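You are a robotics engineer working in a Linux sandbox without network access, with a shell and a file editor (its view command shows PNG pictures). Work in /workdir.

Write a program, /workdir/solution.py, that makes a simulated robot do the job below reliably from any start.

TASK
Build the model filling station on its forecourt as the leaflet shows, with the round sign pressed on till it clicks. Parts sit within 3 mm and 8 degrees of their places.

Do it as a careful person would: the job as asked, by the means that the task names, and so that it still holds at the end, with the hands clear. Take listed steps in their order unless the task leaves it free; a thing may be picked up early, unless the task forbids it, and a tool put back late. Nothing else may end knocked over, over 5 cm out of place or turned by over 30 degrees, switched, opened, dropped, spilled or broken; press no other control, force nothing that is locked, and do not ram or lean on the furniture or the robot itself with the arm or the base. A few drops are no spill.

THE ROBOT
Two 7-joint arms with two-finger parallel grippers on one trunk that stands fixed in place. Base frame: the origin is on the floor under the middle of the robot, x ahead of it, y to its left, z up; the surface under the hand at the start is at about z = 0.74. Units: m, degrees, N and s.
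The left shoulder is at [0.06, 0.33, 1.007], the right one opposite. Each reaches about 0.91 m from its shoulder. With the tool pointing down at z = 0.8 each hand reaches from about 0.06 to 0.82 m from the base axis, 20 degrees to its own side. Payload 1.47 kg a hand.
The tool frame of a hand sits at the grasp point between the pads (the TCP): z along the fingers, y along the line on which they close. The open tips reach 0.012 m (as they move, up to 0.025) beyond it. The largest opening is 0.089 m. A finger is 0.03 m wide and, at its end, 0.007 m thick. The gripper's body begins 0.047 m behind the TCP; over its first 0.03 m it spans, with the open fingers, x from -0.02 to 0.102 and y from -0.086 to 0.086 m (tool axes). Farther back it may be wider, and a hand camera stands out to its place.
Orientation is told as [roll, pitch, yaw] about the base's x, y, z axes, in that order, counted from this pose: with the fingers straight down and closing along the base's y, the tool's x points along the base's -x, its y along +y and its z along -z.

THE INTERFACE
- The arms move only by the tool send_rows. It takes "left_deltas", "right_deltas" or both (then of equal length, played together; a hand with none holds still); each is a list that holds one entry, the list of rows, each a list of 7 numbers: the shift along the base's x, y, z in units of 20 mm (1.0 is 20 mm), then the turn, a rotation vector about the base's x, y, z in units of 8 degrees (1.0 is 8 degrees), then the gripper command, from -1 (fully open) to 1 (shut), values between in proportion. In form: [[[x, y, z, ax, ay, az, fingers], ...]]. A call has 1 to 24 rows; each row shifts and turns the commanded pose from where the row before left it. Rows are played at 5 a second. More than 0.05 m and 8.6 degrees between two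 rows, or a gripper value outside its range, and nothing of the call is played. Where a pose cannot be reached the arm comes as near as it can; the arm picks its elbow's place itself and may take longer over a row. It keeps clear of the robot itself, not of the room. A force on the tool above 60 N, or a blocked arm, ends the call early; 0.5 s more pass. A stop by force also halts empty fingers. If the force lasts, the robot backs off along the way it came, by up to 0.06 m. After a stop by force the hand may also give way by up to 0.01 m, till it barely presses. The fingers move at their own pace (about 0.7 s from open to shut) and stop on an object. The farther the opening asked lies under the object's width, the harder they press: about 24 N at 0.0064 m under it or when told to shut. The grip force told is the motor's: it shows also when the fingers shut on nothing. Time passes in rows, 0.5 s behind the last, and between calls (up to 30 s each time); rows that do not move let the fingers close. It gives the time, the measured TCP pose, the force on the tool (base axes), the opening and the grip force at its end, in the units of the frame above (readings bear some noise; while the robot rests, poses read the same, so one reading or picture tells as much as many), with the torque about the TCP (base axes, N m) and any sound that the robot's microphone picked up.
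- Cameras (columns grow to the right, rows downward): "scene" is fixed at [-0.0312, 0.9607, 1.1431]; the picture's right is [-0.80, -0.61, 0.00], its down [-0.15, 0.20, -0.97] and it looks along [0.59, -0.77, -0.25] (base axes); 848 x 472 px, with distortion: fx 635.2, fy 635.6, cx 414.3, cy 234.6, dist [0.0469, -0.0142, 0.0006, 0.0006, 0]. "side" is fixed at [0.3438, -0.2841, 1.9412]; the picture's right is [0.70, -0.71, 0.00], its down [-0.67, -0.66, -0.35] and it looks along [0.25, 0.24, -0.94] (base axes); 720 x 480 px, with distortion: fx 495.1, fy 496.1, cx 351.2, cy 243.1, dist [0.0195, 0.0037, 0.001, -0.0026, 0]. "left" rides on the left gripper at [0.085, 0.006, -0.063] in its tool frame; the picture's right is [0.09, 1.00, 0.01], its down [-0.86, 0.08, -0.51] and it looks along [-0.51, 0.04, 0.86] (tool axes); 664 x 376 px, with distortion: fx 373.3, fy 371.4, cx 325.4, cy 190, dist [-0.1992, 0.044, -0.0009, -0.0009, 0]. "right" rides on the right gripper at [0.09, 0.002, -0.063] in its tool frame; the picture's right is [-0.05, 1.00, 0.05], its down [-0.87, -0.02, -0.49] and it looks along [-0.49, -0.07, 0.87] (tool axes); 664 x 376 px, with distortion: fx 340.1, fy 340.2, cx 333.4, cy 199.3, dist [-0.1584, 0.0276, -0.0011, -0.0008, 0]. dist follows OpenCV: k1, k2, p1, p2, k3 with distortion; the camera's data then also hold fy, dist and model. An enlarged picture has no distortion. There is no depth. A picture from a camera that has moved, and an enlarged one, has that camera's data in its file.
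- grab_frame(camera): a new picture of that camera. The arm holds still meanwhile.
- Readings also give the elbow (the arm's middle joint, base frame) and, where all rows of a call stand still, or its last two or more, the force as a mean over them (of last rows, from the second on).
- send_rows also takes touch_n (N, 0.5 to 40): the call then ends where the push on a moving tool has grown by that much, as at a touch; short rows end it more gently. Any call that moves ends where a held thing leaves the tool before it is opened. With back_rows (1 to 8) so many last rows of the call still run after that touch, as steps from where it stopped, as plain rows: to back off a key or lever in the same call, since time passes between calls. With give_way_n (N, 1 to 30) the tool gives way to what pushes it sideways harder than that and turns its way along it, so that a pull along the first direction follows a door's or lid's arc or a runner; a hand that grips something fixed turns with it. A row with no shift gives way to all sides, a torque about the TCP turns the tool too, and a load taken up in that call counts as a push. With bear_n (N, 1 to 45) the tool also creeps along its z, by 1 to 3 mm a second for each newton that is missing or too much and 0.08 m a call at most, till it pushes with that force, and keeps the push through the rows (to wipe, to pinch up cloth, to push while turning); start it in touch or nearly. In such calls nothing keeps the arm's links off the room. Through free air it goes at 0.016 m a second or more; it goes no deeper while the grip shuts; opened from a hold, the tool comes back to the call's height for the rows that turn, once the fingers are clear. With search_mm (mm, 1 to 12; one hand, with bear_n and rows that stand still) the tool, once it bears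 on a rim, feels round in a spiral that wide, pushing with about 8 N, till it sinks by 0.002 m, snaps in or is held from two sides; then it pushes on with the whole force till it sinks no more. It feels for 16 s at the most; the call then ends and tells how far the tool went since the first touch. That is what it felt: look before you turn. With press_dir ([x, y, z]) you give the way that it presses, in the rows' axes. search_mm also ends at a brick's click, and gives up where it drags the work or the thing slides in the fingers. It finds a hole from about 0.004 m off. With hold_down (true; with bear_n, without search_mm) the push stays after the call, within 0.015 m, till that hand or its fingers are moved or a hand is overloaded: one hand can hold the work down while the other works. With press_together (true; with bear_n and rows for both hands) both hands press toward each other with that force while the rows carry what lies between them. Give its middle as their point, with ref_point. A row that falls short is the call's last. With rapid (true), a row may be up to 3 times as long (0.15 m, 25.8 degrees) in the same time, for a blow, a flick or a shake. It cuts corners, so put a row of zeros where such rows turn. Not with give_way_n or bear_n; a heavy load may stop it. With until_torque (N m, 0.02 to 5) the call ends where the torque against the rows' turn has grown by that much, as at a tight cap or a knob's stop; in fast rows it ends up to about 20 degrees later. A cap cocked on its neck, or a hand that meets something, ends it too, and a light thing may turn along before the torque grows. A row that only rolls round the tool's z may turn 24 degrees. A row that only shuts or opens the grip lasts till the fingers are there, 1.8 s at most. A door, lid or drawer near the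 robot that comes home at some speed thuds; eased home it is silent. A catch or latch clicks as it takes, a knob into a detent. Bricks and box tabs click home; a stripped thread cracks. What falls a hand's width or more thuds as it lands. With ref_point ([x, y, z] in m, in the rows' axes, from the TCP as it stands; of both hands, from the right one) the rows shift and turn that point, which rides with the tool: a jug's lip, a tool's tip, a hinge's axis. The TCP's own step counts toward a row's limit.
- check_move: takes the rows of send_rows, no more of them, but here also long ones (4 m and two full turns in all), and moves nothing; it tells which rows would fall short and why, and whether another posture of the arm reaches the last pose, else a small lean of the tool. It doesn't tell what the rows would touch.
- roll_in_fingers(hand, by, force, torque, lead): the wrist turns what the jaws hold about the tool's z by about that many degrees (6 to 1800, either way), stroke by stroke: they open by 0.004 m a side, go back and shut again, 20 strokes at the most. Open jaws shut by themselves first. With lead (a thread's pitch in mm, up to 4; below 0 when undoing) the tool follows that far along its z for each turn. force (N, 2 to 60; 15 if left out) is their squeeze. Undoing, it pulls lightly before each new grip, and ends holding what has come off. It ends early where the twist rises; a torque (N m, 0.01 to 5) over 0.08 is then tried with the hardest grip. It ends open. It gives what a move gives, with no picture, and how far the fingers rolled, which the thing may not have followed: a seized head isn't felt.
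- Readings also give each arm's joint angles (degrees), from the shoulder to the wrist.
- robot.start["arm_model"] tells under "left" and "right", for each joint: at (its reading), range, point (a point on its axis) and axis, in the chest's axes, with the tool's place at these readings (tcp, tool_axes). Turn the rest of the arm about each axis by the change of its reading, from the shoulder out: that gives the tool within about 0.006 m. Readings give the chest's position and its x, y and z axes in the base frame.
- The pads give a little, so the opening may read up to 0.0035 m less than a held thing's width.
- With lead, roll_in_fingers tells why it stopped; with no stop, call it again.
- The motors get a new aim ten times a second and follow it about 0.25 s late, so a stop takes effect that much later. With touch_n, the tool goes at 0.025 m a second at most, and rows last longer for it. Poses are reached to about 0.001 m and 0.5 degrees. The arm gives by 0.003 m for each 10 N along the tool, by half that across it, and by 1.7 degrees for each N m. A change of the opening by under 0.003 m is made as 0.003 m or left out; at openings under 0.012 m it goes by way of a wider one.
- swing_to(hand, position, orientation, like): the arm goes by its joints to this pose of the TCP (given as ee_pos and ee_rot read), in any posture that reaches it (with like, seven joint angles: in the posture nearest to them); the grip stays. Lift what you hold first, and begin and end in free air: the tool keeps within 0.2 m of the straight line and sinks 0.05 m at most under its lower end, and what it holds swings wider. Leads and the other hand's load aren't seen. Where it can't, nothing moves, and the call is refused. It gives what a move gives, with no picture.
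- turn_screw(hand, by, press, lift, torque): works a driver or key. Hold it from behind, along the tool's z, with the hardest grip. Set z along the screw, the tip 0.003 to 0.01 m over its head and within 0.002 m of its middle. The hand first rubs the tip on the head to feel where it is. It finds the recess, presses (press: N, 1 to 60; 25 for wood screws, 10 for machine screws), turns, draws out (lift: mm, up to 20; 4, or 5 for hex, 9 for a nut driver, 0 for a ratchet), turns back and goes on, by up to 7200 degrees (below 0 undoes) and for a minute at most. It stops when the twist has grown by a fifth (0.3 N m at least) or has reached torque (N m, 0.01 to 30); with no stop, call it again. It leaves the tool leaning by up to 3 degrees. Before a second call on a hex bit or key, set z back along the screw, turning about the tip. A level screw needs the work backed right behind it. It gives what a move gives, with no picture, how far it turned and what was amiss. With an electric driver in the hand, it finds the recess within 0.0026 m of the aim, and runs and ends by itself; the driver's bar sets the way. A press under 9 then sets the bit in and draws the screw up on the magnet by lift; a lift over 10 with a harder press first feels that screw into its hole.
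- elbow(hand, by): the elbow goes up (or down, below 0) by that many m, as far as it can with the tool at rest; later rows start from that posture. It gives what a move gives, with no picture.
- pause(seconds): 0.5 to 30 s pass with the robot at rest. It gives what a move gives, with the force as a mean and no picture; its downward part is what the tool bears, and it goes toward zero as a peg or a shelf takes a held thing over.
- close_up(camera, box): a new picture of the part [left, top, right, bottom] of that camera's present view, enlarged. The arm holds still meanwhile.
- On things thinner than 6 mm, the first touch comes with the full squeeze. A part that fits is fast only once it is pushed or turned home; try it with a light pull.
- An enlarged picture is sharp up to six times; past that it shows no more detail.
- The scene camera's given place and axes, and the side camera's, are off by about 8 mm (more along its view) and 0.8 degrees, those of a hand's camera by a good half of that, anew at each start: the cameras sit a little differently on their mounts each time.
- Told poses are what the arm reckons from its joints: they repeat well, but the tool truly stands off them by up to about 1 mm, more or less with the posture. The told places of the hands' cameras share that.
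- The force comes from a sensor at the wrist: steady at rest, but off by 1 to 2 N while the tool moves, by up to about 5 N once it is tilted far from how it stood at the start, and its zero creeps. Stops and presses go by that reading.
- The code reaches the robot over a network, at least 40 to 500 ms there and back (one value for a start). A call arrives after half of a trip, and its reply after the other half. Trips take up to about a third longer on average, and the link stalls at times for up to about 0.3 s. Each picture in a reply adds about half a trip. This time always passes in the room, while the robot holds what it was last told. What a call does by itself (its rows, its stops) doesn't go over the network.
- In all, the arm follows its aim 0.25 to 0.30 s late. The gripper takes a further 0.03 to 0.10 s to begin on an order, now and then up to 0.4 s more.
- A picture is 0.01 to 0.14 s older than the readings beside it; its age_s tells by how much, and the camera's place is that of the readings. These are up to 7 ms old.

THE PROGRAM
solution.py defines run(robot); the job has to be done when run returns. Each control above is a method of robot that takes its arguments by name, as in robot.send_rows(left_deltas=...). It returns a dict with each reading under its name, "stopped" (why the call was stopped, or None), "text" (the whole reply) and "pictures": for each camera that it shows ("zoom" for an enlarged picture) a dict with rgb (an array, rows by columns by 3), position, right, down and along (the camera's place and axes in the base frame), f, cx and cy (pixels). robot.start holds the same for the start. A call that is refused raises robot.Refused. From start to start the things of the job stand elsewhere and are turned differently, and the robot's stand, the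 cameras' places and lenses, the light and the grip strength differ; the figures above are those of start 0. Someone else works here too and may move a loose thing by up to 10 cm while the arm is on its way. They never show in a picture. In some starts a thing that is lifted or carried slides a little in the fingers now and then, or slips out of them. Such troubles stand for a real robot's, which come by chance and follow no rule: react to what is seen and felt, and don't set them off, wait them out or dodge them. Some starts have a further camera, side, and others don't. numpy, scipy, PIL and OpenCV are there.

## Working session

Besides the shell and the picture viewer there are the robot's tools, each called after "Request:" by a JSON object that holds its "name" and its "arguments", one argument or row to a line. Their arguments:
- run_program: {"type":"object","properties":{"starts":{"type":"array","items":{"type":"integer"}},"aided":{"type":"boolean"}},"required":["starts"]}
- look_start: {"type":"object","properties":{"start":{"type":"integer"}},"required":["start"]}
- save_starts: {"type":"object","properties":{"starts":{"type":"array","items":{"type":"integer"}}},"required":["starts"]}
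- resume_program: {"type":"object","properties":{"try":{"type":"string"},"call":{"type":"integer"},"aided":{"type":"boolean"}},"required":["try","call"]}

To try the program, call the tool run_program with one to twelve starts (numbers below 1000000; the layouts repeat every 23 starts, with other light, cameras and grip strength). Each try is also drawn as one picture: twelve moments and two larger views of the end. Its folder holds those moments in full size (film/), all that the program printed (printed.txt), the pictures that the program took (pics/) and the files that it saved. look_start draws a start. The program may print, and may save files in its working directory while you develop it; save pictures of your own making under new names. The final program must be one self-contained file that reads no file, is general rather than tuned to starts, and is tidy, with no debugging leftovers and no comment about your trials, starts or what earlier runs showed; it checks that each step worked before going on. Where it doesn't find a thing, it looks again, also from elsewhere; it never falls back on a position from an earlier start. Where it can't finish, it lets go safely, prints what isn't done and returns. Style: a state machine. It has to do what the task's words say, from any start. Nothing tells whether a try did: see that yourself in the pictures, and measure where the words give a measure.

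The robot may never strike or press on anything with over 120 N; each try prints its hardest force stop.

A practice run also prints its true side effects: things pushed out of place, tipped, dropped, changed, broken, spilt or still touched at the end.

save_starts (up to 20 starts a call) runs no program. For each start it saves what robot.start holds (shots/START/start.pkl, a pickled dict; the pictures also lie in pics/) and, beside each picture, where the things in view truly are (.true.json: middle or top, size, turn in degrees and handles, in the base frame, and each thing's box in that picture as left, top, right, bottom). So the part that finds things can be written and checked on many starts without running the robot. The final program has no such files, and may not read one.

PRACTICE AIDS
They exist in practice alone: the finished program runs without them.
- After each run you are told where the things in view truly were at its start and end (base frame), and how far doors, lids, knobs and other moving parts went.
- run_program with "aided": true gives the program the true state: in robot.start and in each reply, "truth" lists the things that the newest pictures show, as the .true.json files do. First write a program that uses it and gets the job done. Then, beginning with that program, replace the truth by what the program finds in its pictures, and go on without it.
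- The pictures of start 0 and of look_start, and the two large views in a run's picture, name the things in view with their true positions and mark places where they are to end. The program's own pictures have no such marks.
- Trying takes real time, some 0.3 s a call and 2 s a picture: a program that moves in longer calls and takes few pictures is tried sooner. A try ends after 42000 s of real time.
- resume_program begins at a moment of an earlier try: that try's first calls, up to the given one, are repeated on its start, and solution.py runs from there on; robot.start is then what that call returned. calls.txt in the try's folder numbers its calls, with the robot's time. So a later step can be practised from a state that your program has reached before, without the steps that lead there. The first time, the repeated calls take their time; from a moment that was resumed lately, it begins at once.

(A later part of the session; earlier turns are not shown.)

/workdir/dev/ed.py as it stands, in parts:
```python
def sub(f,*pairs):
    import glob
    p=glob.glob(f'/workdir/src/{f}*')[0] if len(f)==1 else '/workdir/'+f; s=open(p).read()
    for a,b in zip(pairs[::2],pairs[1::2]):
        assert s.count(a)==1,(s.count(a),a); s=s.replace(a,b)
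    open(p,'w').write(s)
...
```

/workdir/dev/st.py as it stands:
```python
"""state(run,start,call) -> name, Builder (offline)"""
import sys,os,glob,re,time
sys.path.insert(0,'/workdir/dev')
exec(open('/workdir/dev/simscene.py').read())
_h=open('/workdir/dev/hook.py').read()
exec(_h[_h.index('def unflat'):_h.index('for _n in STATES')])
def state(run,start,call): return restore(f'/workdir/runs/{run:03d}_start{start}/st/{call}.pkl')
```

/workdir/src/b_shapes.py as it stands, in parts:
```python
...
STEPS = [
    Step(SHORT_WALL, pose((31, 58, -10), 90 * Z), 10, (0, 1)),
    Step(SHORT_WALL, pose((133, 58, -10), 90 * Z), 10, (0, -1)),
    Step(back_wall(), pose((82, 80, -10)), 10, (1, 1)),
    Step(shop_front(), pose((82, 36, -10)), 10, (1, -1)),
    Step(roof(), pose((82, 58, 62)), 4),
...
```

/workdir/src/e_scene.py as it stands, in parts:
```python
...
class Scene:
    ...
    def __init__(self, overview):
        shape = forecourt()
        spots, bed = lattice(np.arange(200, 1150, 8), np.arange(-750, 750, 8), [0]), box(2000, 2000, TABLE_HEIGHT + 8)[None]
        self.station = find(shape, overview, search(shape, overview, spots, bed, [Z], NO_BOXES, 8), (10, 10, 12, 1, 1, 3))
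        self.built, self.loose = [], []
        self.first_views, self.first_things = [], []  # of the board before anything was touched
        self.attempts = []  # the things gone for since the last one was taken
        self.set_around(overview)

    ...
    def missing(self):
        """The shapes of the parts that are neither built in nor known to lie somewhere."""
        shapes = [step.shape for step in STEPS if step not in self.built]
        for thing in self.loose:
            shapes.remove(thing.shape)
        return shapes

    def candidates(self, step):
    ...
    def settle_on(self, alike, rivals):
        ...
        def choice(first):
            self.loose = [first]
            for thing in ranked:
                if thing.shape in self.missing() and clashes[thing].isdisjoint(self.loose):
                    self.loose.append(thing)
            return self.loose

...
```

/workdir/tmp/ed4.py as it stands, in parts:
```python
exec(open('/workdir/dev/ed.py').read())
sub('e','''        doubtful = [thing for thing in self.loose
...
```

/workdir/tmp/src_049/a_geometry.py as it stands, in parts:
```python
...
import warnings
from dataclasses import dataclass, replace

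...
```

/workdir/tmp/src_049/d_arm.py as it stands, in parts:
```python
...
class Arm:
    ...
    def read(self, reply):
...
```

```bash
cd /workdir && cat src/f_plan.py; cat dev/build.py; cat dev/ev.py
```

```text
# ---------------------------------------------------------------------------- planning

OPENING = 10.0  # how much wider than the part the fingers open
HOVER = pose(-60 * Z)  # from a grasp back to where the hand waits and looks
LIFT = pose(22 * Z)  # frees a part from its holder
WAITING = 16.0  # height over the rim of its seat at which a held part is measured
LEANS = {0: 40, 5: 15, 12: 10, 19: 7}  # sideways leans for a longer reach, and how deep the pads may then grip


def leaning(lean, widths):
    """Leans the tool sideways about its fingertips."""
    tips = np.multiply.outer(fingertip(widths) - 4, Z)
    return pose(tips, lean * X) @ pose(-tips)


def cheapest(costs, count):
    """The indices of up to so many of the lowest finite costs."""
    return np.argwhere(costs < np.inf)[np.argsort(costs[costs < np.inf])[:count]]


def opened(width):
    return min(width + OPENING, WIDE_OPEN)


class Grasps:
    """The ways to hold a shape: the tool's poses in its frame, their widths, depths and merits."""

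    def __init__(self, shape, shell):
        turns = (spin(Y, np.arange(0, 360, 10))[:, None] @ spin(Z, [0, 180])).reshape(-1, 1, 4, 4)
        self.shape, self.shell, found = shape, shell, []
        for hold, width in shape.holds:
            tip = fingertip(width)
            shifts = pose(lattice([-11, 0, 11], [0], np.array([0, 3, 6, 9, 16, 27]) - tip))
            tools = (hold @ turns @ shifts).reshape(-1, 4, 4)
            hand = np.concatenate([finger_boxes(width + 3), grown(shell, 3)])
            tools = tools[clearance(tools[:, None] @ hand, shape.solids, 1.0) > 0.3]
            pad = lattice(np.arange(-14, 15, 2), [width / 2 - 1.5], tip - np.arange(1, 40, 2))
            touching = inside(carry(tools, pad).reshape(-1, 3), shape.solids).reshape(len(tools), -1)
            depths = (touching * (tip - pad[:, 2])).max(1)
            merits = 2.5 * np.sqrt(touching.mean(1)) + 0.005 * hold[2, 3] - 0.01 * abs(hold[0, 3])
            found.append([column[touching.mean(1) > 0.03] for column in (tools, width + 0 * depths, depths, merits)])
        self.tools, self.widths, self.depths, self.merits = (np.concatenate(column) for column in zip(*found))

    def usable(self, up):
        """Which of them keep the hand off the ground, while the shape rests on it with this side up."""
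        tools = self.shape.resting(up) @ self.tools
        return corners(tools[:, None] @ self.hands(...))[..., 2].min(1) > 1.5

    def hands(self, chosen):
        """Boxes that the hand takes up as it opens from these grasps, in the tool frame."""
        widths, which = np.unique(self.widths[chosen], return_inverse=True)
        return np.array([np.concatenate([finger_boxes(width)[::5], finger_boxes(opened(width)), self.shell])
                         for width in widths])[which]


@dataclass
class Plan:
    """Which arm takes which thing how, and where it puts it."""
    arm: Arm
    thing: Thing
    step: Step
    grasp: np.ndarray  # the tool's pose in the thing's frame
    width: float
    lean: float

    @property
    def take(self):
        return self.thing.place @ self.grasp @ leaning(self.lean, self.width)

    @property
    def held(self):
        """The likeliest grasp once the leaning fingers have shut."""
        return self.grasp @ leaning(self.lean / 2, self.width)


class Planner:
    """Finds a grasp that works where a part lies and where it belongs, or a place to regrip it."""

    def __init__(self, arms, scene):
        self.arms, self.scene = arms, scene
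        shell = np.concatenate([arms[0].shell, arms[1].shell[-2:-1]])
        self.grasps = {shape: Grasps(shape, shell) for shape in dict.fromkeys(step.shape for step in STEPS)}

    def obstacles(self, thing):
        return np.concatenate([self.scene.obstacles(thing), self.scene.clutter])

    def rate(self, thing, places, chosen, lean=0):
        """How good the chosen grasps are with the thing at these places, by arm, place and grasp."""
        grasps, obstacles = self.grasps[thing.shape], self.obstacles(thing)
        tools = places[:, None] @ grasps.tools[chosen] @ leaning(lean, grasps.widths[chosen])
        tilts = angle_between(tools[..., :3, 2], -Z)
        scores = np.full((2, *tilts.shape), -np.inf)
        where = np.argwhere((tilts < 95) & (grasps.depths[chosen] <= LEANS[abs(lean)]))
        for batch in np.array_split(where, len(where) // 600 + 1) if len(where) else ():
            hands = tools[batch[:, 0], batch[:, 1], None] @ grasps.hands(chosen[batch[:, 1]])
            aloft = clearance(hands, self.scene.floor, 2.0) > 1.5
            gaps = clearance(hands[aloft], obstacles, 10.0)
            place, grasp = batch[aloft][gaps > 2].T
            for index, arm in enumerate(self.arms) if len(place) else ():
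                joints, reached = arm.solve(tools[place, grasp])
                links = arm.body(tools[place, grasp], joints, NO_BOXES)
                reached &= clearance(links, np.concatenate([self.scene.floor, self.scene.leaflet.boxes]), 9.0) > 8
                ease = np.minimum(joints - arm.limits[:, 0], arm.limits[:, 1] - joints).min(1).clip(max=30) / 30
                camera_tilt = angle_between((tools[place, grasp] @ arm.mount)[:, :3, 2], -Z)
                score = 0.2 * gaps[gaps > 2] + ease - tilts[place, grasp] / 90 - camera_tilt / 120
                scores[index, place, grasp] = np.where(reached, score, -np.inf)
        return scores

    def takes(self, plan):
        """Whether the open hand can get to the part and lift it."""
        arm, thing, take = plan.arm, plan.thing, plan.take
        obstacles, hand = np.concatenate([self.obstacles(thing), self.scene.floor]), arm.hand(opened(plan.width))
        everything = np.concatenate([obstacles, thing.boxes])
        return (arm.passes(np.array([take, *line(take, take @ HOVER, 12)]), hand, everything)
                and arm.passes(line(take, LIFT @ take, 12), hand, obstacles)
                and clearance((LIFT @ thing.boxes)[None], obstacles)[0] > -2
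                and arm.route(take @ HOVER, hand, everything, start=arm.home) is not None)

    def puts(self, plan, start):
        """Whether the hand can bring the part from this pose of the tool to its place, and leave it there."""
        arm, step, grasp, goal = plan.arm, plan.step, plan.grasp, self.scene.goal(plan.step)
        obstacles, shut = np.concatenate([self.obstacles(plan.thing), self.scene.floor]), arm.hand(plan.width)
        tools = goal @ np.array([step.entering(10, step.depth + WAITING), step.entering(0, step.depth), BASE]) @ grasp
        loaded = np.concatenate([shut, inv(grasp) @ step.shape.solids])
        tools[1:] = pose(5 * Z * (step not in STEPS)) @ tools[1:]  # on the board, the fingers may touch down first
        return (arm.passes(tools, shut, obstacles)
                and arm.passes(line(tools[-1] @ HOVER, tools[-1], 12), arm.hand(opened(plan.width)), obstacles)
                and arm.route(tools[0], loaded, obstacles, start=start) is not None)

    def best(self, thing, scores, steps, chosen, lean):
        """The best plan that works; scores go by arm, twin, step and chosen grasp."""
        grasps, place = self.grasps[thing.shape], thing.place
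        scores = scores + RANDOM.normal(0, 0.05, scores.shape)
        for _ in range(40):
            if scores.max() == -np.inf:
                break
            arm, twin, step, grasp = np.unravel_index(scores.argmax(), scores.shape)
            thing.place = place @ thing.shape.twins[twin]
            tool = grasps.tools[chosen[grasp]]
            plan = Plan(self.arms[arm], thing, steps[step], tool, grasps.widths[chosen[grasp]], lean)
            outcomes = [plan] + [replace(plan, grasp=plan.held)] * bool(lean)
            if self.takes(plan) and all(self.puts(outcome, LIFT @ plan.take) for outcome in outcomes):
                return plan
            scores[arm, twin, step] -= 0.6 * (apart(grasps.tools[chosen], tool)[1] < 15)
            scores[arm, twin, step, grasp] = -np.inf
        thing.place = place
        return None

    def resting_places(self, thing, up, arms):
        """Steps that put the thing down with this side up on empty spots of the board, near all of these arms."""
        scene = self.scene
        spots = grounded(scene.area(20), scene.floor)
        spots = spots[inside(spots - Z, grown(scene.board, [-25, -25, 0])) & ~inside(spots + Z, scene.station.boxes)]
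        turns = pose(turn=turn_of(scene.table)) @ spin(Z, np.arange(0, 360, 30))
        places = (pose(spots)[:, None] @ turns @ thing.shape.resting(up)).reshape(-1, 4, 4)
        room = clearance(places[:, None] @ thing.shape.solids, self.obstacles(thing), 35.0)
        feet = carry(places, thing.shape.corners) * [1, 1, 0] + (origin(scene.table)[2] + 4) * Z
        room[~inside(feet.reshape(-1, 3), grown(scene.board, 5)).reshape(len(places), -1).all(1)] = 0
        distance = np.max([norm(origin(places) - arm.shoulder, axis=1) for arm in arms], axis=0)
        merit = np.where(room > 12, room - 0.2 * distance.clip(650) + RANDOM.normal(0, 8, len(room)), -np.inf)
        merit = merit.reshape(len(spots), -1)
        order = np.argsort(-merit, axis=0)[:6] * merit.shape[1] + np.arange(merit.shape[1])
        return [Step(thing.shape, inv(scene.station.place) @ places[index], 0)
                for index in order.flat if merit.flat[index] > -np.inf]

    def direct(self, thing, step, taking, putting, lean):
        return self.best(thing, (taking + putting)[:, :, None], [step], np.arange(taking.shape[-1]), lean)

    def staged(self, thing, step, taking, putting, lean):
        """A plan that sets the thing down where it can be taken in a way that suits the step, or comes nearer to that."""
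        def pick(scores):
            order = np.argsort(-scores + RANDOM.normal(0, 0.6, len(scores)))
            return order[usable[order] & (scores[order] > -np.inf)][:120]

        grasps, options = self.grasps[step.shape], []
        arms = [self.arms[scores.max((1, 2)).argmax()] for scores in (taking, putting)]
        worth = np.maximum(putting, -2 - angle_between(grasps.tools[:, :3, 2], -Z) / 15)
        for up in step.shape.ups:
            usable = grasps.usable(up)
            first, second = pick(taking.max((0, 1)) + grasps.merits), pick(worth.max((0, 1)))
            rests = self.resting_places(thing, up, arms[:1]) + self.resting_places(thing, up, arms) if len(first) else []
            if rests:
                places = np.array([self.scene.goal(rest) for rest in rests])
                onward = (self.rate(thing, places, second) + worth[:, :, second]).max((0, 2)).clip(min=-15)
                onward -= apart(places, self.scene.goal(step))[1] / 120
                down = self.rate(thing, places, first) + grasps.merits[first] + onward[:, None]
                options.append((taking[:, :, None, first] + down[:, None], rests, first))
        plans = (self.best(thing, *option, lean) for option in sorted(options, key=lambda option: -option[0].max()))
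        return next(filter(None, plans), None)

    def plan(self, step, things):
        """A plan that builds in one of the things for this step, or else lays it ready for its turn, or None."""
        shape, ways = things[0].shape, list(itertools.product([self.staged], LEANS))
        if shape is step.shape:
            ways = [(self.direct, 0), (self.direct, 5), *ways]
        else:
            step = next(step for step in STEPS[::-1] if step.shape is shape)
        merits = self.grasps[shape].merits
        every = np.arange(len(merits))
        putting = {thing: self.rate(thing, self.scene.goal(step)[None], every) + merits for thing in things}
        things = [thing for thing in things if putting[thing].max() > -np.inf] or things
        for way, size in ways:
            options = [(self.rate(thing, thing.place @ shape.twins, every, lean), thing, lean)
                       for thing in things for lean in {size, -size}]
            for taking, thing, lean in sorted(options, key=lambda option: -(option[0] + merits).max()):
                plan = taking.max() > -np.inf and way(thing, step, taking, putting[thing], lean)
                if plan:
                    return plan
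        return None

    def aside(self, plan):
        """The plan, changed so that it sets the held part down on the board."""
        def tilt(option):
            return angle_between((self.scene.goal(option.step) @ option.grasp)[:3, 2], -Z).round(-1)

        shape = plan.thing.shape
        options = [replace(plan, step=rest, grasp=twin @ plan.grasp) for up in shape.ups
                   for rest in self.resting_places(plan.thing, up, [plan.arm]) for twin in shape.twins]
        for option in sorted(options, key=tilt):
            if tilt(option) < 90 and self.puts(option, plan.arm.tool):
                return option
        raise Trouble(f"there is no place to set the {shape.name} down")

    def dragging(self, thing):
        """An arm, a pose of its shut fingertips on top of the thing, and a shift that draws it into the open."""
        obstacles = self.obstacles(thing)
        barriers = obstacles[carry(obstacles, CUBE)[..., 2].max(1) > corners(thing.boxes)[:, 2].min() + 2.5]
        shifts = np.multiply.outer(np.arange(0, 71, 10), rotate(spin(Z, np.arange(0, 360, 15)), X))
        moved = pose(shifts).reshape(-1, 1, 4, 4) @ thing.boxes
        low, high = (clearance(pose(lift * Z) @ moved, barriers, 45.0).reshape(len(shifts), -1) for lift in (0, 50))
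        far = np.min([norm(thing.middle + shifts - arm.shoulder, axis=-1) for arm in self.arms], axis=0).clip(700)
        merit = low.clip(max=25) + high - 0.15 * norm(shifts, axis=-1) - 0.3 * far + RANDOM.normal(0, 2, low.shape)
        if not self.grasps[thing.shape].usable(thing.place[2, :3]).any():
            merit -= 100 * unit(shifts) @ thing.place[:3, 2]  # tips it onto its foot
        merit[np.minimum.accumulate(low) < np.clip(low[0, 0], -3, 0) - 2] = -np.inf
        marks, upward = carry(thing.place, thing.shape.spots[:, 0]), rotate(thing.place, thing.shape.spots[:, 1])[:, 2] > 0.7
        marks = np.array(sorted(marks[upward], key=lambda mark: norm(mark - thing.middle) + RANDOM.normal(0, 3))[:25])
        tips = [0 * Z, *np.multiply.outer([12, 25, 40, 55, 70], shifts[1, ::2] / 10).reshape(-1, 3)]
        turns = (pose(turn=tips)[:, None] @ spin(Z, np.arange(0, 360, 30)) @ DOWN).reshape(-1, 4, 4)
        lowest = fingertip(0) * Z - np.sign(turns[:, 2, :3].round(2)) * [14, 6, 0]
        tools = pose(marks)[:, None] @ turns @ pose(-lowest)
        obstacles = np.concatenate([obstacles, self.scene.floor])
        gaps = clearance(tools.reshape(-1, 1, 4, 4) @ self.arms[0].hand(0), obstacles, 10.0).reshape(len(marks), -1)
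        cost = norm(marks - thing.middle, axis=1)[:, None] + angle_between(turns[:, :3, 2], -Z) / 2 - 2 * gaps
        cost = np.where([(gaps > 2) & arm.solve(LIFT @ tools[0])[1] for arm in self.arms], cost, np.inf)
        for length, way in cheapest(-merit[2:], 8):
            for index, mark, turn in cheapest(cost, 100):
                arm, tool, shift = self.arms[index], tools[mark, turn], shifts[2 + length, way]
                course = np.concatenate([line(LIFT @ tool, tool, 12), line(tool, pose(shift) @ tool, 12)])
                if arm.passes(course, arm.hand(0), obstacles) and arm.route(LIFT @ tool, arm.hand(0), obstacles, arm.home):
                    return arm, tool, shift
        raise Trouble(f"there is no way to get at the {thing.shape.name}")

    def pressing(self, point):
        """An arm, and a pose as upright as may be with its shut fingertips just over this point."""
        obstacles = np.concatenate([self.obstacles(None), self.scene.floor])
        for tilt, arm in itertools.product(range(0, 41, 5), self.arms):
            outward = unit((point - arm.shoulder) * [1, 1, 0])
            for roll in (0, 90, -90, 45, -45, 135, -135):
                bearing = np.degrees(np.arctan2(outward[1], outward[0])) + roll
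                tool = pose(point + 10 * Z, tilt * np.cross(outward, Z)) @ spin(Z, bearing) @ spin(X, 180)
                tool = tool @ pose(-fingertip(0) * Z)
                joints, reached = arm.solve(pose(np.outer([-30, 0, 25], Z)) @ tool)
                if reached.all() and joints[:, 3].min() > 45 and arm.route(tool, arm.hand(0), obstacles, arm.home):
                    return arm, tool
        raise Trouble("no hand gets over the sign")


def viewpoint_route(arm, points, distances, obstacles, keep_out, blockers, earlier, spread, twist):
    """A route to a camera pose that shows the points from another side than the earlier ones, or None."""
    middle = points.mean(0)
    tips = [(0, 0), *itertools.product((16, 30, 44, 58), range(0, 360, 30))]
    sides = np.array([spin(Z, bearing) @ spin(Y, tip) for tip, bearing in tips])
    eyes = (pose(middle) @ sides[:, None] @ pose(np.outer(distances, Z))).reshape(-1, 4, 4)
    covered = np.repeat([hidden(eye, points, blockers).mean() for eye in origin(eyes)], 8)
    dip = np.clip(22 - np.degrees(norm(points - middle, axis=1).max() / min(distances)), 0, 8)  # shows them over the fingers
    cameras = (eyes[:, None] @ spin(Z, np.arange(0, 360, 45)) @ DOWN @ spin(X, -dip)).reshape(-1, 4, 4)
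    cost = (70 * covered + 0.08 * norm(origin(cameras) - middle, axis=1) + RANDOM.normal(0, 2, len(cameras))
            + 0.3 * np.abs(angle_between(cameras[:, :3, 2], -Z) - 28))
    if earlier:
        cost -= angle_between(cameras[:, None, :3, 2], np.array(earlier)[:, :3, 2]).min(1).clip(max=spread)
        turns = np.stack(np.broadcast_arrays(cameras, *earlier), axis=1)[..., :3, :3]
        variety = np.linalg.svd((turns - turns.mean(1, keepdims=True)).reshape(len(turns), -1, 3), compute_uv=False)
        cost -= twist * (variety @ [0.1, 0.1, 1])  # the camera's mount shows only in turns about all its axes
    tools = cameras @ inv(arm.mount)
    upright = (angle_between(tools[:, :3, 2], -Z) < 70) & (clearance(tools[:, None] @ arm.riding, keep_out, 21.0) > 20)
    tools, cost = tools[upright], cost[upright]
    joints, reached = arm.solve(tools)
    order = np.argsort(cost + 0.1 * np.abs(joints - arm.joints).max(1) + 0.5 * (45 - joints[:, 3]).clip(0))
    order = order[reached[order]][:100]
    order = order[clearance(arm.body(tools[order], joints[order], arm.riding), obstacles) > 25]
    routes = (arm.route(tool, arm.riding, obstacles) for tool in tools[order[:8]])
    return next((route for route in routes if route is not None), None)
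"""build.py [final] [stop=expr] [resume=path]"""
import sys,glob,re
src=''.join(open(f).read() for f in sorted(glob.glob('/workdir/src/*.py')))
o=dict(a.split('=',1) if '=' in a else (a,1) for a in sys.argv[1:])
if 'final' not in o:
    g=open('/workdir/src/g_job.py').read()
    states=[n for n in re.findall(r'    def (\w+)\(self\):',g) if re.search(r'self\.%s\b(?!\()'%n,g) and '@property\n    def %s('%n not in g]
    src+=f"\nSTATES={states}\nRESUME={o.get('resume')!r}\nSTOP=lambda s,name:{o.get('stop','False')}\n"+open('/workdir/dev/hook.py').read()
    if 'extra' in o: src+=open(o['extra']).read()
open('/workdir/solution.py','w').write(src); compile(src,'s','exec'); print(len(src.splitlines()),'lines')
"""ev.py run:start... : first survey again offline; identity margins, and differences from what the run found"""
import sys; A=sys.argv[1:]
exec(open('/workdir/dev/st.py').read())
for a in A:
    r,s=map(int,a.split(':')); V,S,tr,calls,start=load2(f'{r:03d}_start{s}')
    L=open(f'/workdir/runs/{r:03d}_start{s}/log.txt').read(); c=int(re.search(r'== choose call (\d+)',L)[1])
    _,B=restore(f'/workdir/runs/{r:03d}_start{s}/st/{c}.pkl',planner=False); sc=B.scene; old=sc.loose; sc.loose=[]; sc.first_things=[]
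    vs=[V[i] for i,x in enumerate(S) if x['tag']=='survey' and x['call']<=c]
    for v in vs: arm=B.arms[v.arm.side=='right']; v.arm.correction=arm.correction; v.arm.offset=arm.offset
    t=time.time(); sc.review(vs); [sc.recheck(k,vs) for k in KINDS]; t=time.time()-t; out=[]
    for th in sc.loose:
        if th.shape.name in('taxi','shop front','long wall','canopy','roof'):
            o=sc.obstacles(th); alike=[k for k in KINDS if th.shape in k][0]
            alt=[sighted(sh,p,vs,o).score for sh in alike for i,p in enumerate(th.mix_ups(sh)) if i or sh is not th.shape]
            out.append(f"{th.shape.name[:4]} {th.score:.2f}/{max(alt):.2f}")
        d=min((norm(th.middle-o.middle)+apart(th.place@th.shape.twins,o.place)[1].min()/3 for o in old if o.shape is th.shape),default=99)
        if d>3: out.append(f'DIFF {th.shape.name} {d:.0f}')
    print(a,f'{t:.0f}s','|'.join(out),[s.name for s in sc.missing()] or '',flush=True)
```

```bash
cd /workdir && export OMP_NUM_THREADS=1 && ls runs | tail -30 | tr '\n' ' ' && python3 dev/build.py "stop=s.setbacks>12" && df -h /workdir | tail -1 && timeout 500 python3 dev/ev.py 46:1016 45:2390 2>&1 | tail -5
```

```text
043_start2342 043_start2364 043_start88 044_start1012 044_start1013 044_start1014 044_start1015 044_start1016 045_start1015 045_start1017 045_start1018 045_start1019 045_start1020 046_start1021 046_start1022 046_start1023 046_start1024 046_start1025 046_start1026 047_start1024 049_start1027 049_start1028 049_start1029 049_start1030 049_start1031 050_start1027 050_start1029 050_start1030 050_start1031 050_start1032 2395 lines
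/dev/vda        252G  8.6G   73G  11% /
  File "/workdir/dev/ev.py", line 5, in <module>
    r,s=map(int,a.split(':')); V,S,tr,calls,start=load2(f'{r:03d}_start{s}')
                                                  ~~~~~^^^^^^^^^^^^^^^^^^^^^
  File "<string>", line 36, in load2
IndexError: list index out of range
```

```bash
cd /workdir && export OMP_NUM_THREADS=1 && timeout 560 python3 dev/ev.py 44:1016 45:1019 46:1022 46:1025 2>&1 | tail -5
```

```text
44:1016 112s cano 0.77/0.40|shop 0.76/0.57|roof 0.67/0.42|taxi 0.66/0.32|long 0.60/0.46 
45:1019 112s roof 0.95/0.55|shop 0.89/0.72|taxi 0.85/0.25|long 0.80/0.57|cano 0.71/0.35 
46:1022 106s taxi 0.88/0.43|roof 0.85/0.43|long 0.81/0.61|cano 0.81/0.36|shop 0.78/0.59 
46:1025 112s roof 1.01/0.73|cano 0.76/0.37|shop 0.74/0.59|taxi 0.69/0.49|long 0.69/0.47 
```

Request:
{"name": "run_program", "arguments": {
  "starts": [1033,1034,1035,1036,1037]
}}

```text
start 1033: the program ran to its end; ended at 450 s after 236 calls; force stops 0; side effects: none; picture: runs/051_start1033/film.png
truly, at the start (base frame, m): shop front middle [0.665, 0.418, 0.791], turned 93.0 degrees; long shop wall middle [0.77, 0.425, 0.791], turned 94.0 degrees; short shop wall middle [0.692, 0.456, 0.791], turned -170.0 degrees; short shop wall middle [0.698, 0.395, 0.791], turned -168.0 degrees; shop roof middle [0.454, 0.421, 0.758], turned 68.0 degrees; red fuel pump middle [0.695, -0.099, 0.782], turned -37.0 degrees; green fuel pump middle [0.709, -0.057, 0.782], turned -130.0 degrees; canopy column middle [0.793, -0.046, 0.803], turned -175.0 degrees; canopy column middle [0.797, -0.101, 0.803], turned -178.0 degrees; station canopy middle [0.601, -0.102, 0.759], turned -135.0 degrees; sign pole middle [0.816, -0.157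, 0.803], turned 80.0 degrees; model taxi middle [0.453, 0.108, 0.763], turned 14.0 degrees; round sign middle [0.746, -0.122, 0.759], turned 166.0 degrees
truly, at the end (base frame, m): shop front middle [0.665, 0.418, 0.791], turned 93.0 degrees; long shop wall middle [0.719, 0.076, 0.797], turned -86.0 degrees; short shop wall middle [0.698, 0.024, 0.797], turned 94.0 degrees; short shop wall middle [0.69, 0.126, 0.797], turned 95.0 degrees; shop roof middle [0.454, 0.421, 0.758], turned 68.0 degrees; red fuel pump middle [0.695, -0.099, 0.782], turned -37.0 degrees; green fuel pump middle [0.709, -0.057, 0.782], turned -130.0 degrees; canopy column middle [0.793, -0.046, 0.803], turned -175.0 degrees; canopy column middle [0.797, -0.101, 0.803], turned -178.0 degrees; station canopy middle [0.601, -0.102, 0.759], turned -135.0 degrees; sign pole middle [0.816, -0.157, 0.803], turned 80.0 degrees; model taxi middle [0.453, 0.108, 0.763], turned 14.0 degrees; round sign middle [0.746, -0.122, 0.759], turned 166.0 degrees; plaster forecourt middle [0.634, 0.153, 0.763], turned -86.0 degrees; blue project board middle [0.663, 0.155, 0.755], turned -86.0 degrees; club t-shirt middle [0.927, 0.207, 0.781], its own corners (two of the hem, then the upper outer ends) [[0.927, 0.126, 0.746], [0.903, 0.205, 0.746], [1.022, 0.233, 0.748], [0.864, 0.143, 0.749]], the middle of its top edge [0.972, 0.304, 0.746], 17% lying open
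BUG t(self.loose):
                      ~~~~~~~~~~~~^^
  File "solution.py", line 1343, in missing
    shapes.remove(thing.shape)
    ~~~~~~~~~~~~~^^^^^^^^^^^^^
ValueError: list.remove(x): x not in list

Not done: shop front, roof, red pump, green pump, column, column, canopy, pole, sign, taxi, click of the sign
goals shop fr 675,73,796; long wa 719,76,796; short w 694,126,796; short w 701,24,796; roof 697,75,840; red pum 618,212,794; green p 621,172,794; column 615,252,809; column 623,132,809; canopy 619,192,860; pole 580,31,806; taxi 565,188,784; sign 580,31,876; F [633.9, 152.6, 768.4]
robot 450 s real 786 s calls 236 pics 57 MB 689

start 1034: the program ran to its end; ended at 394 s after 215 calls; force stops 0; side effects: none; picture: runs/051_start1034/film.png
truly, at the start (base frame, m): shop front middle [0.57, -0.34, 0.776], turned -97.0 degrees; long shop wall middle [0.466, -0.327, 0.776], turned -97.0 degrees; short shop wall middle [0.535, -0.361, 0.776], turned -25.0 degrees; short shop wall middle [0.523, -0.294, 0.776], turned -7.0 degrees; shop roof middle [0.689, -0.432, 0.748], turned 52.0 degrees; red fuel pump middle [0.645, 0.152, 0.768], turned -135.0 degrees; green fuel pump middle [0.652, 0.199, 0.768], turned -91.0 degrees; canopy column middle [0.537, 0.14, 0.789], turned -97.0 degrees; canopy column middle [0.56, 0.175, 0.789], turned -173.0 degrees; station canopy middle [0.782, 0.22, 0.744], turned 24.0 degrees; sign pole middle [0.533, 0.237, 0.788], turned 90.0 degrees; model taxi middle [0.802, -0.446, 0.747], turned 87.0 degrees; round sign middle [0.618, 0.263, 0.744], turned 165.0 degrees; model filling station leaflet middle [0.417, 0.312, 0.863], turned 82.0 degrees; club t-shirt middle [0.355, -0.082, 0.767], its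 own corners (two of the hem, then the upper outer ends) [[0.371, -0.002, 0.732], [0.379, -0.084, 0.732], [0.256, -0.088, 0.734], [0.429, -0.032, 0.735]], the middle of its top edge [0.292, -0.168, 0.732], 17% lying open; blue project board middle [0.624, -0.083, 0.74], turned 82.0 degrees
truly, at the end (base frame, m): shop front middle [0.57, -0.34, 0.776], turned -97.0 degrees; long shop wall middle [0.585, 0.005, 0.782], turned -98.0 degrees; short shop wall middle [0.615, 0.052, 0.782], turned 82.0 degrees; short shop wall middle [0.602, -0.049, 0.782], turned 82.0 degrees; shop roof middle [0.689, -0.432, 0.748], turned 52.0 degrees; red fuel pump middle [0.645, 0.152, 0.768], turned -135.0 degrees; green fuel pump middle [0.652, 0.199, 0.768], turned -91.0 degrees; canopy column middle [0.537, 0.14, 0.789], turned -97.0 degrees; canopy column middle [0.56, 0.175, 0.789], turned -173.0 degrees; station canopy middle [0.782, 0.22, 0.744], turned 24.0 degrees; sign pole middle [0.533, 0.237, 0.788], turned 90.0 degrees; model taxi middle [0.802, -0.446, 0.747], turned 87.0 degrees; round sign middle [0.618, 0.263, 0.744], turned 165.0 degrees; model filling station leaflet middle [0.417, 0.312, 0.863], turned 82.0 degrees; blue project board middle [0.624, -0.083, 0.74], turned 82.0 degrees; plaster forecourt middle [0.653, -0.087, 0.748], turned 83.0 degrees
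BUG t(self.loose):
                      ~~~~~~~~~~~~^^
  File "solution.py", line 1343, in missing
    shapes.remove(thing.shape)
    ~~~~~~~~~~~~~^^^^^^^^^^^^^
ValueError: list.remove(x): x not in list

Not done: shop front, roof, red pump, green pump, column, column, canopy, pole, sign, taxi, click of the sign
goals shop fr 628,-1,783; long wa 585,5,783; short w 600,-49,783; short w 613,52,783; roof 606,2,826; red pum 657,-148,780; green p 662,-109,780; column 652,-188,795; column 668,-69,795; canopy 660,-128,847; pole 730,22,793; taxi 713,-135,771; sign 730,22,863; F [653.2, -87.1, 755.0]
robot 393 s real 701 s calls 215 pics 53 MB 715

start 1035: the program ran to its end; ended at 572 s after 304 calls; force stops 0; side effects: none; picture: runs/051_start1035/film.png
truly, at the start (base frame, m): shop front middle [0.762, 0.267, 0.786], turned 94.0 degrees; long shop wall middle [0.657, 0.26, 0.786], turned -86.0 degrees; short shop wall middle [0.706, 0.304, 0.786], turned -176.0 degrees; short shop wall middle [0.726, 0.23, 0.786], turned -177.0 degrees; shop roof middle [0.545, 0.312, 0.757], turned 87.0 degrees; red fuel pump middle [0.668, -0.205, 0.777], turned 118.0 degrees; green fuel pump middle [0.674, -0.259, 0.777], turned -28.0 degrees; canopy column middle [0.785, -0.204, 0.798], turned 94.0 degrees; canopy column middle [0.781, -0.237, 0.798], turned 16.0 degrees; station canopy middle [0.605, -0.296, 0.754], turned 138.0 degrees; sign pole middle [0.81, -0.296, 0.798], turned 96.0 degrees; model taxi middle [0.406, 0.304, 0.756], turned -155.0 degrees; round sign middle [0.622, -0.224, 0.754], turned -103.0 degrees; plaster forecourt middle [0.626, -0.005, 0.758], turned -86.0 degrees; blue project board middle [0.656, -0.003, 0.75],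 turned -86.0 degrees
truly, at the end (base frame, m): shop front middle [0.762, 0.267, 0.786], turned 94.0 degrees; long shop wall middle [0.712, -0.081, 0.792], turned 94.0 degrees; short shop wall middle [0.691, -0.134, 0.792], turned -86.0 degrees; short shop wall middle [0.684, -0.032, 0.792], turned 94.0 degrees; shop roof middle [0.545, 0.312, 0.757], turned 87.0 degrees; red fuel pump middle [0.668, -0.205, 0.777], turned 118.0 degrees; green fuel pump middle [0.674, -0.259, 0.777], turned -28.0 degrees; canopy column middle [0.785, -0.204, 0.798], turned 94.0 degrees; canopy column middle [0.781, -0.237, 0.798], turned 16.0 degrees; station canopy middle [0.605, -0.296, 0.754], turned 138.0 degrees; sign pole middle [0.81, -0.296, 0.798], turned 96.0 degrees; model taxi middle [0.406, 0.304, 0.756], turned -155.0 degrees; round sign middle [0.621, -0.224, 0.754], turned -103.0 degrees; club t-shirt middle [0.92, 0.05, 0.776], its own corners (two of the hem, then the upper outer ends) [[0.92, -0.031, 0.741], [0.896, 0.047, 0.741], [1.015, 0.076, 0.743], [0.857, -0.014, 0.744]], the middle of its top edge [0.964, 0.147, 0.741], 17% lying open; blue project board middle [0.656, -0.003, 0.75], turned -86.0 degrees; plaster forecourt middle [0.626, -0.005, 0.758], turned -86.0 degrees
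bring: stopped (left hand): the held thing left the tool; the commanded pose is now the measured one
BUG t(self.loose):
                      ~~~~~~~~~~~~^^
  File "solution.py", line 1343, in missing
    shapes.remove(thing.shape)
    ~~~~~~~~~~~~~^^^^^^^^^^^^^
ValueError: list.remove(x): x not in list

Not done: shop front, roof, red pump, green pump, column, column, canopy, pole, sign, taxi, click of the sign
goals shop fr 669,-84,791; long wa 712,-81,791; short w 687,-31,791; short w 694,-133,791; roof 691,-82,834; red pum 611,54,788; green p 613,15,788; column 608,94,803; column 616,-25,803; canopy 612,35,855; pole 573,-127,801; taxi 558,31,779; sign 573,-127,871; F [626.8, -4.5, 762.9]
robot 572 s real 983 s calls 304 pics 70 MB 731

start 1036: the program ran to its end; ended at 432 s after 213 calls; force stops 0; side effects: none; picture: runs/051_start1036/film.png
truly, at the start (base frame, m): shop front middle [0.776, 0.312, 0.795], turned -82.0 degrees; long shop wall middle [0.672, 0.297, 0.795], turned -82.0 degrees; short shop wall middle [0.74, 0.332, 0.795], turned 178.0 degrees; short shop wall middle [0.701, 0.269, 0.795], turned -178.0 degrees; shop roof middle [0.494, 0.005, 0.761], turned 82.0 degrees; red fuel pump middle [0.734, -0.154, 0.787], turned 33.0 degrees; green fuel pump middle [0.747, -0.217, 0.787], turned -78.0 degrees; canopy column middle [0.844, -0.185, 0.808], turned -101.0 degrees; canopy column middle [0.842, -0.211, 0.808], turned -79.0 degrees; station canopy middle [0.588, -0.219, 0.763], turned 125.0 degrees; sign pole middle [0.833, -0.252, 0.807], turned -97.0 degrees; model taxi middle [0.545, 0.316, 0.774], turned -3.0 degrees; round sign middle [0.726, -0.269, 0.764], turned -92.0 degrees; plaster forecourt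 middle [0.661, 0.03, 0.767], turned -82.0 degrees; blue project board middle [0.69, 0.034, 0.759], turned -82.0 degrees
truly, at the end (base frame, m): shop front middle [0.776, 0.312, 0.795], turned -82.0 degrees; long shop wall middle [0.752, -0.04, 0.801], turned -82.0 degrees; short shop wall middle [0.722, 0.008, 0.801], turned 98.0 degrees; short shop wall middle [0.736, -0.093, 0.801], turned -82.0 degrees; shop roof middle [0.494, 0.005, 0.761], turned 82.0 degrees; red fuel pump middle [0.734, -0.154, 0.787], turned 33.0 degrees; green fuel pump middle [0.747, -0.217, 0.787], turned -78.0 degrees; canopy column middle [0.844, -0.185, 0.808], turned -101.0 degrees; canopy column middle [0.842, -0.211, 0.808], turned -79.0 degrees; station canopy middle [0.588, -0.219, 0.763], turned 125.0 degrees; sign pole middle [0.833, -0.252, 0.807], turned -97.0 degrees; model taxi middle [0.545, 0.316, 0.774], turned -3.0 degrees; round sign middle [0.726, -0.269, 0.764], turned -92.0 degrees; club t-shirt middle [0.95, 0.106, 0.786], its own corners (two of the hem, then the upper outer ends) [[0.956, 0.025, 0.751], [0.926, 0.102, 0.751], [1.043, 0.139, 0.753], [0.892, 0.038, 0.754]], the middle of its top edge [0.987, 0.206, 0.751], 17% lying open; blue project board middle [0.69, 0.034, 0.759], turned -82.0 degrees; plaster forecourt middle [0.661, 0.03, 0.767], turned -82.0 degrees
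BUG t(self.loose):
                      ~~~~~~~~~~~~^^
  File "solution.py", line 1343, in missing
    shapes.remove(thing.shape)
    ~~~~~~~~~~~~~^^^^^^^^^^^^^
ValueError: list.remove(x): x not in list

Not done: shop front, roof, red pump, green pump, column, column, canopy, pole, sign, taxi, click of the sign
goals shop fr 708,-47,801; long wa 751,-41,801; short w 722,7,801; short w 737,-94,801; roof 729,-44,844; red pum 640,87,799; green p 646,47,799; column 634,126,814; column 651,8,814; canopy 643,67,865; pole 616,-96,811; taxi 589,59,789; sign 616,-96,881; F [660.4, 29.2, 773.3]
robot 431 s real 759 s calls 213 pics 53 MB 700

start 1037: the program ran to its end; ended at 452 s after 244 calls; force stops 0; side effects: none; picture: runs/051_start1037/film.png
truly, at the start (base frame, m): shop front middle [0.843, 0.241, 0.789], turned 82.0 degrees; long shop wall middle [0.739, 0.255, 0.789], turned 82.0 degrees; short shop wall middle [0.796, 0.288, 0.789], turned 172.0 degrees; short shop wall middle [0.759, 0.209, 0.789], turned 162.0 degrees; shop roof middle [0.664, 0.282, 0.76], turned 89.0 degrees; red fuel pump middle [0.646, -0.265, 0.78], turned 63.0 degrees; green fuel pump middle [0.663, -0.236, 0.78], turned -177.0 degrees; canopy column middle [0.768, -0.196, 0.801], turned -117.0 degrees; canopy column middle [0.733, -0.281, 0.801], turned 92.0 degrees; station canopy middle [0.466, -0.242, 0.755], turned -153.0 degrees; sign pole middle [0.73, -0.333, 0.801], turned 93.0 degrees; model taxi middle [0.58, 0.331, 0.768], turned 44.0 degrees; round sign middle [0.61, -0.3, 0.757], turned -158.0 degrees
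truly, at the end (base frame, m): shop front middle [0.843, 0.241, 0.789], turned 82.0 degrees; long shop wall middle [0.72, -0.09, 0.795], turned -98.0 degrees; short shop wall middle [0.703, -0.036, 0.795], turned 81.0 degrees; short shop wall middle [0.689, -0.137, 0.795], turned 82.0 degrees; shop roof middle [0.664, 0.282, 0.76], turned 89.0 degrees; red fuel pump middle [0.646, -0.265, 0.78], turned 63.0 degrees; green fuel pump middle [0.663, -0.236, 0.78], turned -177.0 degrees; canopy column middle [0.768, -0.197, 0.801], turned -117.0 degrees; canopy column middle [0.733, -0.281, 0.801], turned 92.0 degrees; station canopy middle [0.466, -0.242, 0.755], turned -153.0 degrees; sign pole middle [0.73, -0.333, 0.801], turned 93.0 degrees; model taxi middle [0.58, 0.331, 0.768], turned 44.0 degrees; round sign middle [0.61, -0.3, 0.757], turned -158.0 degrees; blue project board middle [0.682, -0.001, 0.753], turned -98.0 degrees; plaster forecourt middle [0.653, 0.003, 0.761], turned -98.0 degrees; club t-shirt middle [0.951, -0.006, 0.78], its own corners (two of the hem, then the upper outer ends) [[0.934, -0.085, 0.745], [0.927, -0.003, 0.744], [1.05, 0.0, 0.746], [0.876, -0.055, 0.747]], the middle of its top edge [1.015, 0.079, 0.745], 17% lying open
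BUG t(self.loose):
                      ~~~~~~~~~~~~^^
  File "solution.py", line 1343, in missing
    shapes.remove(thing.shape)
    ~~~~~~~~~~~~~^^^^^^^^^^^^^
ValueError: list.remove(x): x not in list

Not done: shop front, roof, red pump, green pump, column, column, canopy, pole, sign, taxi, click of the sign
goals shop fr 677,-84,795; long wa 721,-90,795; short w 706,-37,795; short w 692,-138,795; roof 699,-87,838; red pum 650,63,793; green p 644,24,793; column 655,103,807; column 638,-16,807; canopy 647,44,859; pole 575,-106,805; taxi 593,51,783; sign 575,-106,875; F [653.1, 2.2, 767.0]
robot 452 s real 780 s calls 244 pics 59 MB 684
```

```bash
cd /workdir && cat dev/ed.py && python3 - <<'E'
exec(open('/workdir/dev/ed.py').read())
sub('e','''            self.loose = [first]
            for thing in ranked:
''','''            self.loose = []
            for thing in (first, *ranked):
''')
E
python3 dev/build.py "stop=s.setbacks>12"; cat dev/rv.py; grep -n "== choose" runs/051_start1034/log.txt | tail -3
```

```text
def sub(f,*pairs):
    import glob
    p=glob.glob(f'/workdir/src/{f}*')[0] if len(f)==1 else '/workdir/'+f; s=open(p).read()
    for a,b in zip(pairs[::2],pairs[1::2]):
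        assert s.count(a)==1,(s.count(a),a); s=s.replace(a,b)
    open(p,'w').write(s)
def between(f,a,b,new):
    import glob
    p=glob.glob(f'/workdir/src/{f}*')[0] if len(f)==1 else '/workdir/'+f; s=open(p).read()
    assert s.count(a)==1,(s.count(a),a); i=s.index(a); j=s.index(b,i+1) if b else len(s)
    open(p,'w').write(s[:i]+new+s[j:])
2395 lines
"""rv.py run start call wanted pics(a-b,..) [pics ...] : reviews offline from a saved state; overlay of the last -> tmp/m.png"""
import sys; A=sys.argv[1:]
exec(open('/workdir/dev/st.py').read())
r,s,c=map(int,A[:3]); V,S,tr,calls,start=load2(f'{r:03d}_start{s}'); _,B=state(r,s,c); sc=B.scene
L=open(f'/workdir/runs/{r:03d}_start{s}/log.txt').read(); c0=int(re.search(r'== choose call (\d+)',L)[1])
sc.first_views=[V[i] for i,x in enumerate(S) if x['tag']=='survey' and x['call']<=c0]
for v in sc.first_views: arm=B.arms[v.arm.side=='right']; v.arm.correction=arm.correction; v.arm.offset=arm.offset
for a in A[4:]:
    lo,hi=map(int,a.split('-')); vs=[V[i] for i in range(lo,hi+1)]; t=time.time(); sc.review(vs,[SH[A[3]]])
    print(a,f'{time.time()-t:.0f}s',[m.name for m in sc.missing()])
    for th in sc.loose:
        if not any(o.shape is th.shape and norm(o.middle-th.middle)<4 for o in sc.first_things): print('  ',th.shape.name,f'{th.score:.2f} {sc.credit(th):.2f}',pp(th.place),err(th.shape,th.place,S[hi]['truth']) if S[hi]['truth'] else '')
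mont([draw(v,[(t.shape,t.place) for t in sc.loose]) for v in vs[-3:]],3,'/workdir/tmp/m.png',.75)
c=sc.candidates(sc.due)
if c:
    p=B.planner.plan(sc.due,c); print('plan',p and (p.arm.side,p.width,p.step in STEPS,pp(p.thing.place)))
    if not p: a,tool,sh=B.planner.dragging(c[0]); print('drag',a.side,pp(tool),sh)
172:== choose call 124 real 516
236:== choose call 163 real 599
301:== choose call 205 real 685
```

```bash
cd /workdir && head -30 src/a_geometry.py && python3 - <<'E'
exec(open('/workdir/dev/ed.py').read())
sub('e','''        shapes = [step.shape for step in STEPS if step not in self.built]
        for thing in self.loose:
            shapes.remove(thing.shape)
        return shapes
''','''        needed = Counter(step.shape for step in STEPS if step not in self.built)
        return list(needed - Counter(thing.shape for thing in self.loose))
''')
sub('a','from dataclasses','from collections import Counter\nfrom dataclasses')
E
python3 dev/build.py "stop=s.setbacks>12"; grep -n "missing()" src/* dev/hook.py | cut -c1-170; sed -n 295,312p runs/051_start1034/log.txt | cut -c1-200
```

```text
"""Builds the model filling station on its forecourt, in the order of the leaflet.

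Lengths are in mm and angles in degrees.  A pose is a 4x4 matrix, and a box is the 4x4
matrix that maps the cube [-1, 1]^3 onto it.  Most functions also take stacks of them.
"""
import contextlib
import copy
import itertools
import re
import warnings
from dataclasses import dataclass, replace

import cv2
import numpy as np
from numpy.linalg import inv, norm
from scipy.spatial.transform import Rotation

warnings.filterwarnings("ignore", "Gimbal lock")


class Trouble(Exception):
    """A step did not work out."""


# ---------------------------------------------------------------------------- geometry

X, Y, Z = np.eye(3)
CUBE = np.array(list(itertools.product((-1.0, 1.0), repeat=3)))
BASE = np.eye(4)
NO_BOXES = np.zeros((0, 4, 4))
2394 lines
src/e_scene.py:184:            elif step not in self.built and step.shape in self.missing():
src/e_scene.py:222:                if thing.shape in self.missing() and clashes[thing].isdisjoint(self.loose):
src/e_scene.py:262:            if shape in self.missing() + [thing.shape for thing in doubtful]:
src/g_job.py:168:        if self.setbacks and scene.missing():
src/g_job.py:169:            scene.review(views, scene.missing())
src/g_job.py:170:        if self.mishap is not None and scene.missing():
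dev/hook.py:54:    log(f'   review {time.time()-t0:.0f}s missing',[m.name for m in s.missing()],*[f'\n     {t.shape.name} {t.score:.2f} {pp(t.place)}' for t in s.loose if
   picture 48 right
   picture 49 left
   locate forecourt [48] 0.65 [0.0, 0.2, 0.1] [0.0, 0.0, -0.0]
   locate forecourt [49] 0.58 [-0.2, 0.0, 0.1] [-0.1, -0.0, -0.0]
   locate long wall [48, 49] 0.83 [-0.2, -0.0, 0.3] [-0.0, 0.0, -0.2]
   locate long wall [48, 49] 0.83 [-0.2, -0.1, 0.3] [-0.0, 0.0, -0.2]
== choose call 205 real 685
   #206 t381.6 swing_to l 0  dj 6 dp 0.2 w 88.7  
   #207 t383.3 swing_to l 0  dj 2 dp 0.2 w 88.7  
   #208 t385.1 send_rows r 4  F [-0.3, -0.2, -0.2] w 18.0  
   #209 t386.7 swing_to r 0  dj 2 dp 0.4 w 18.0  
   #210 t388.4 swing_to r 0  dj 3 dp 0.7 w 18.0  
   picture 50 right
   #212 t390.9 swing_to r 0  dj 1 dp 0.6 w 18.0  
   picture 51 right
   #214 t393.3 swing_to r 0  dj 5 dp 1.2 w 18.0  
   picture 52 right
!! ValueError('list.remove(x): x not in list')
```

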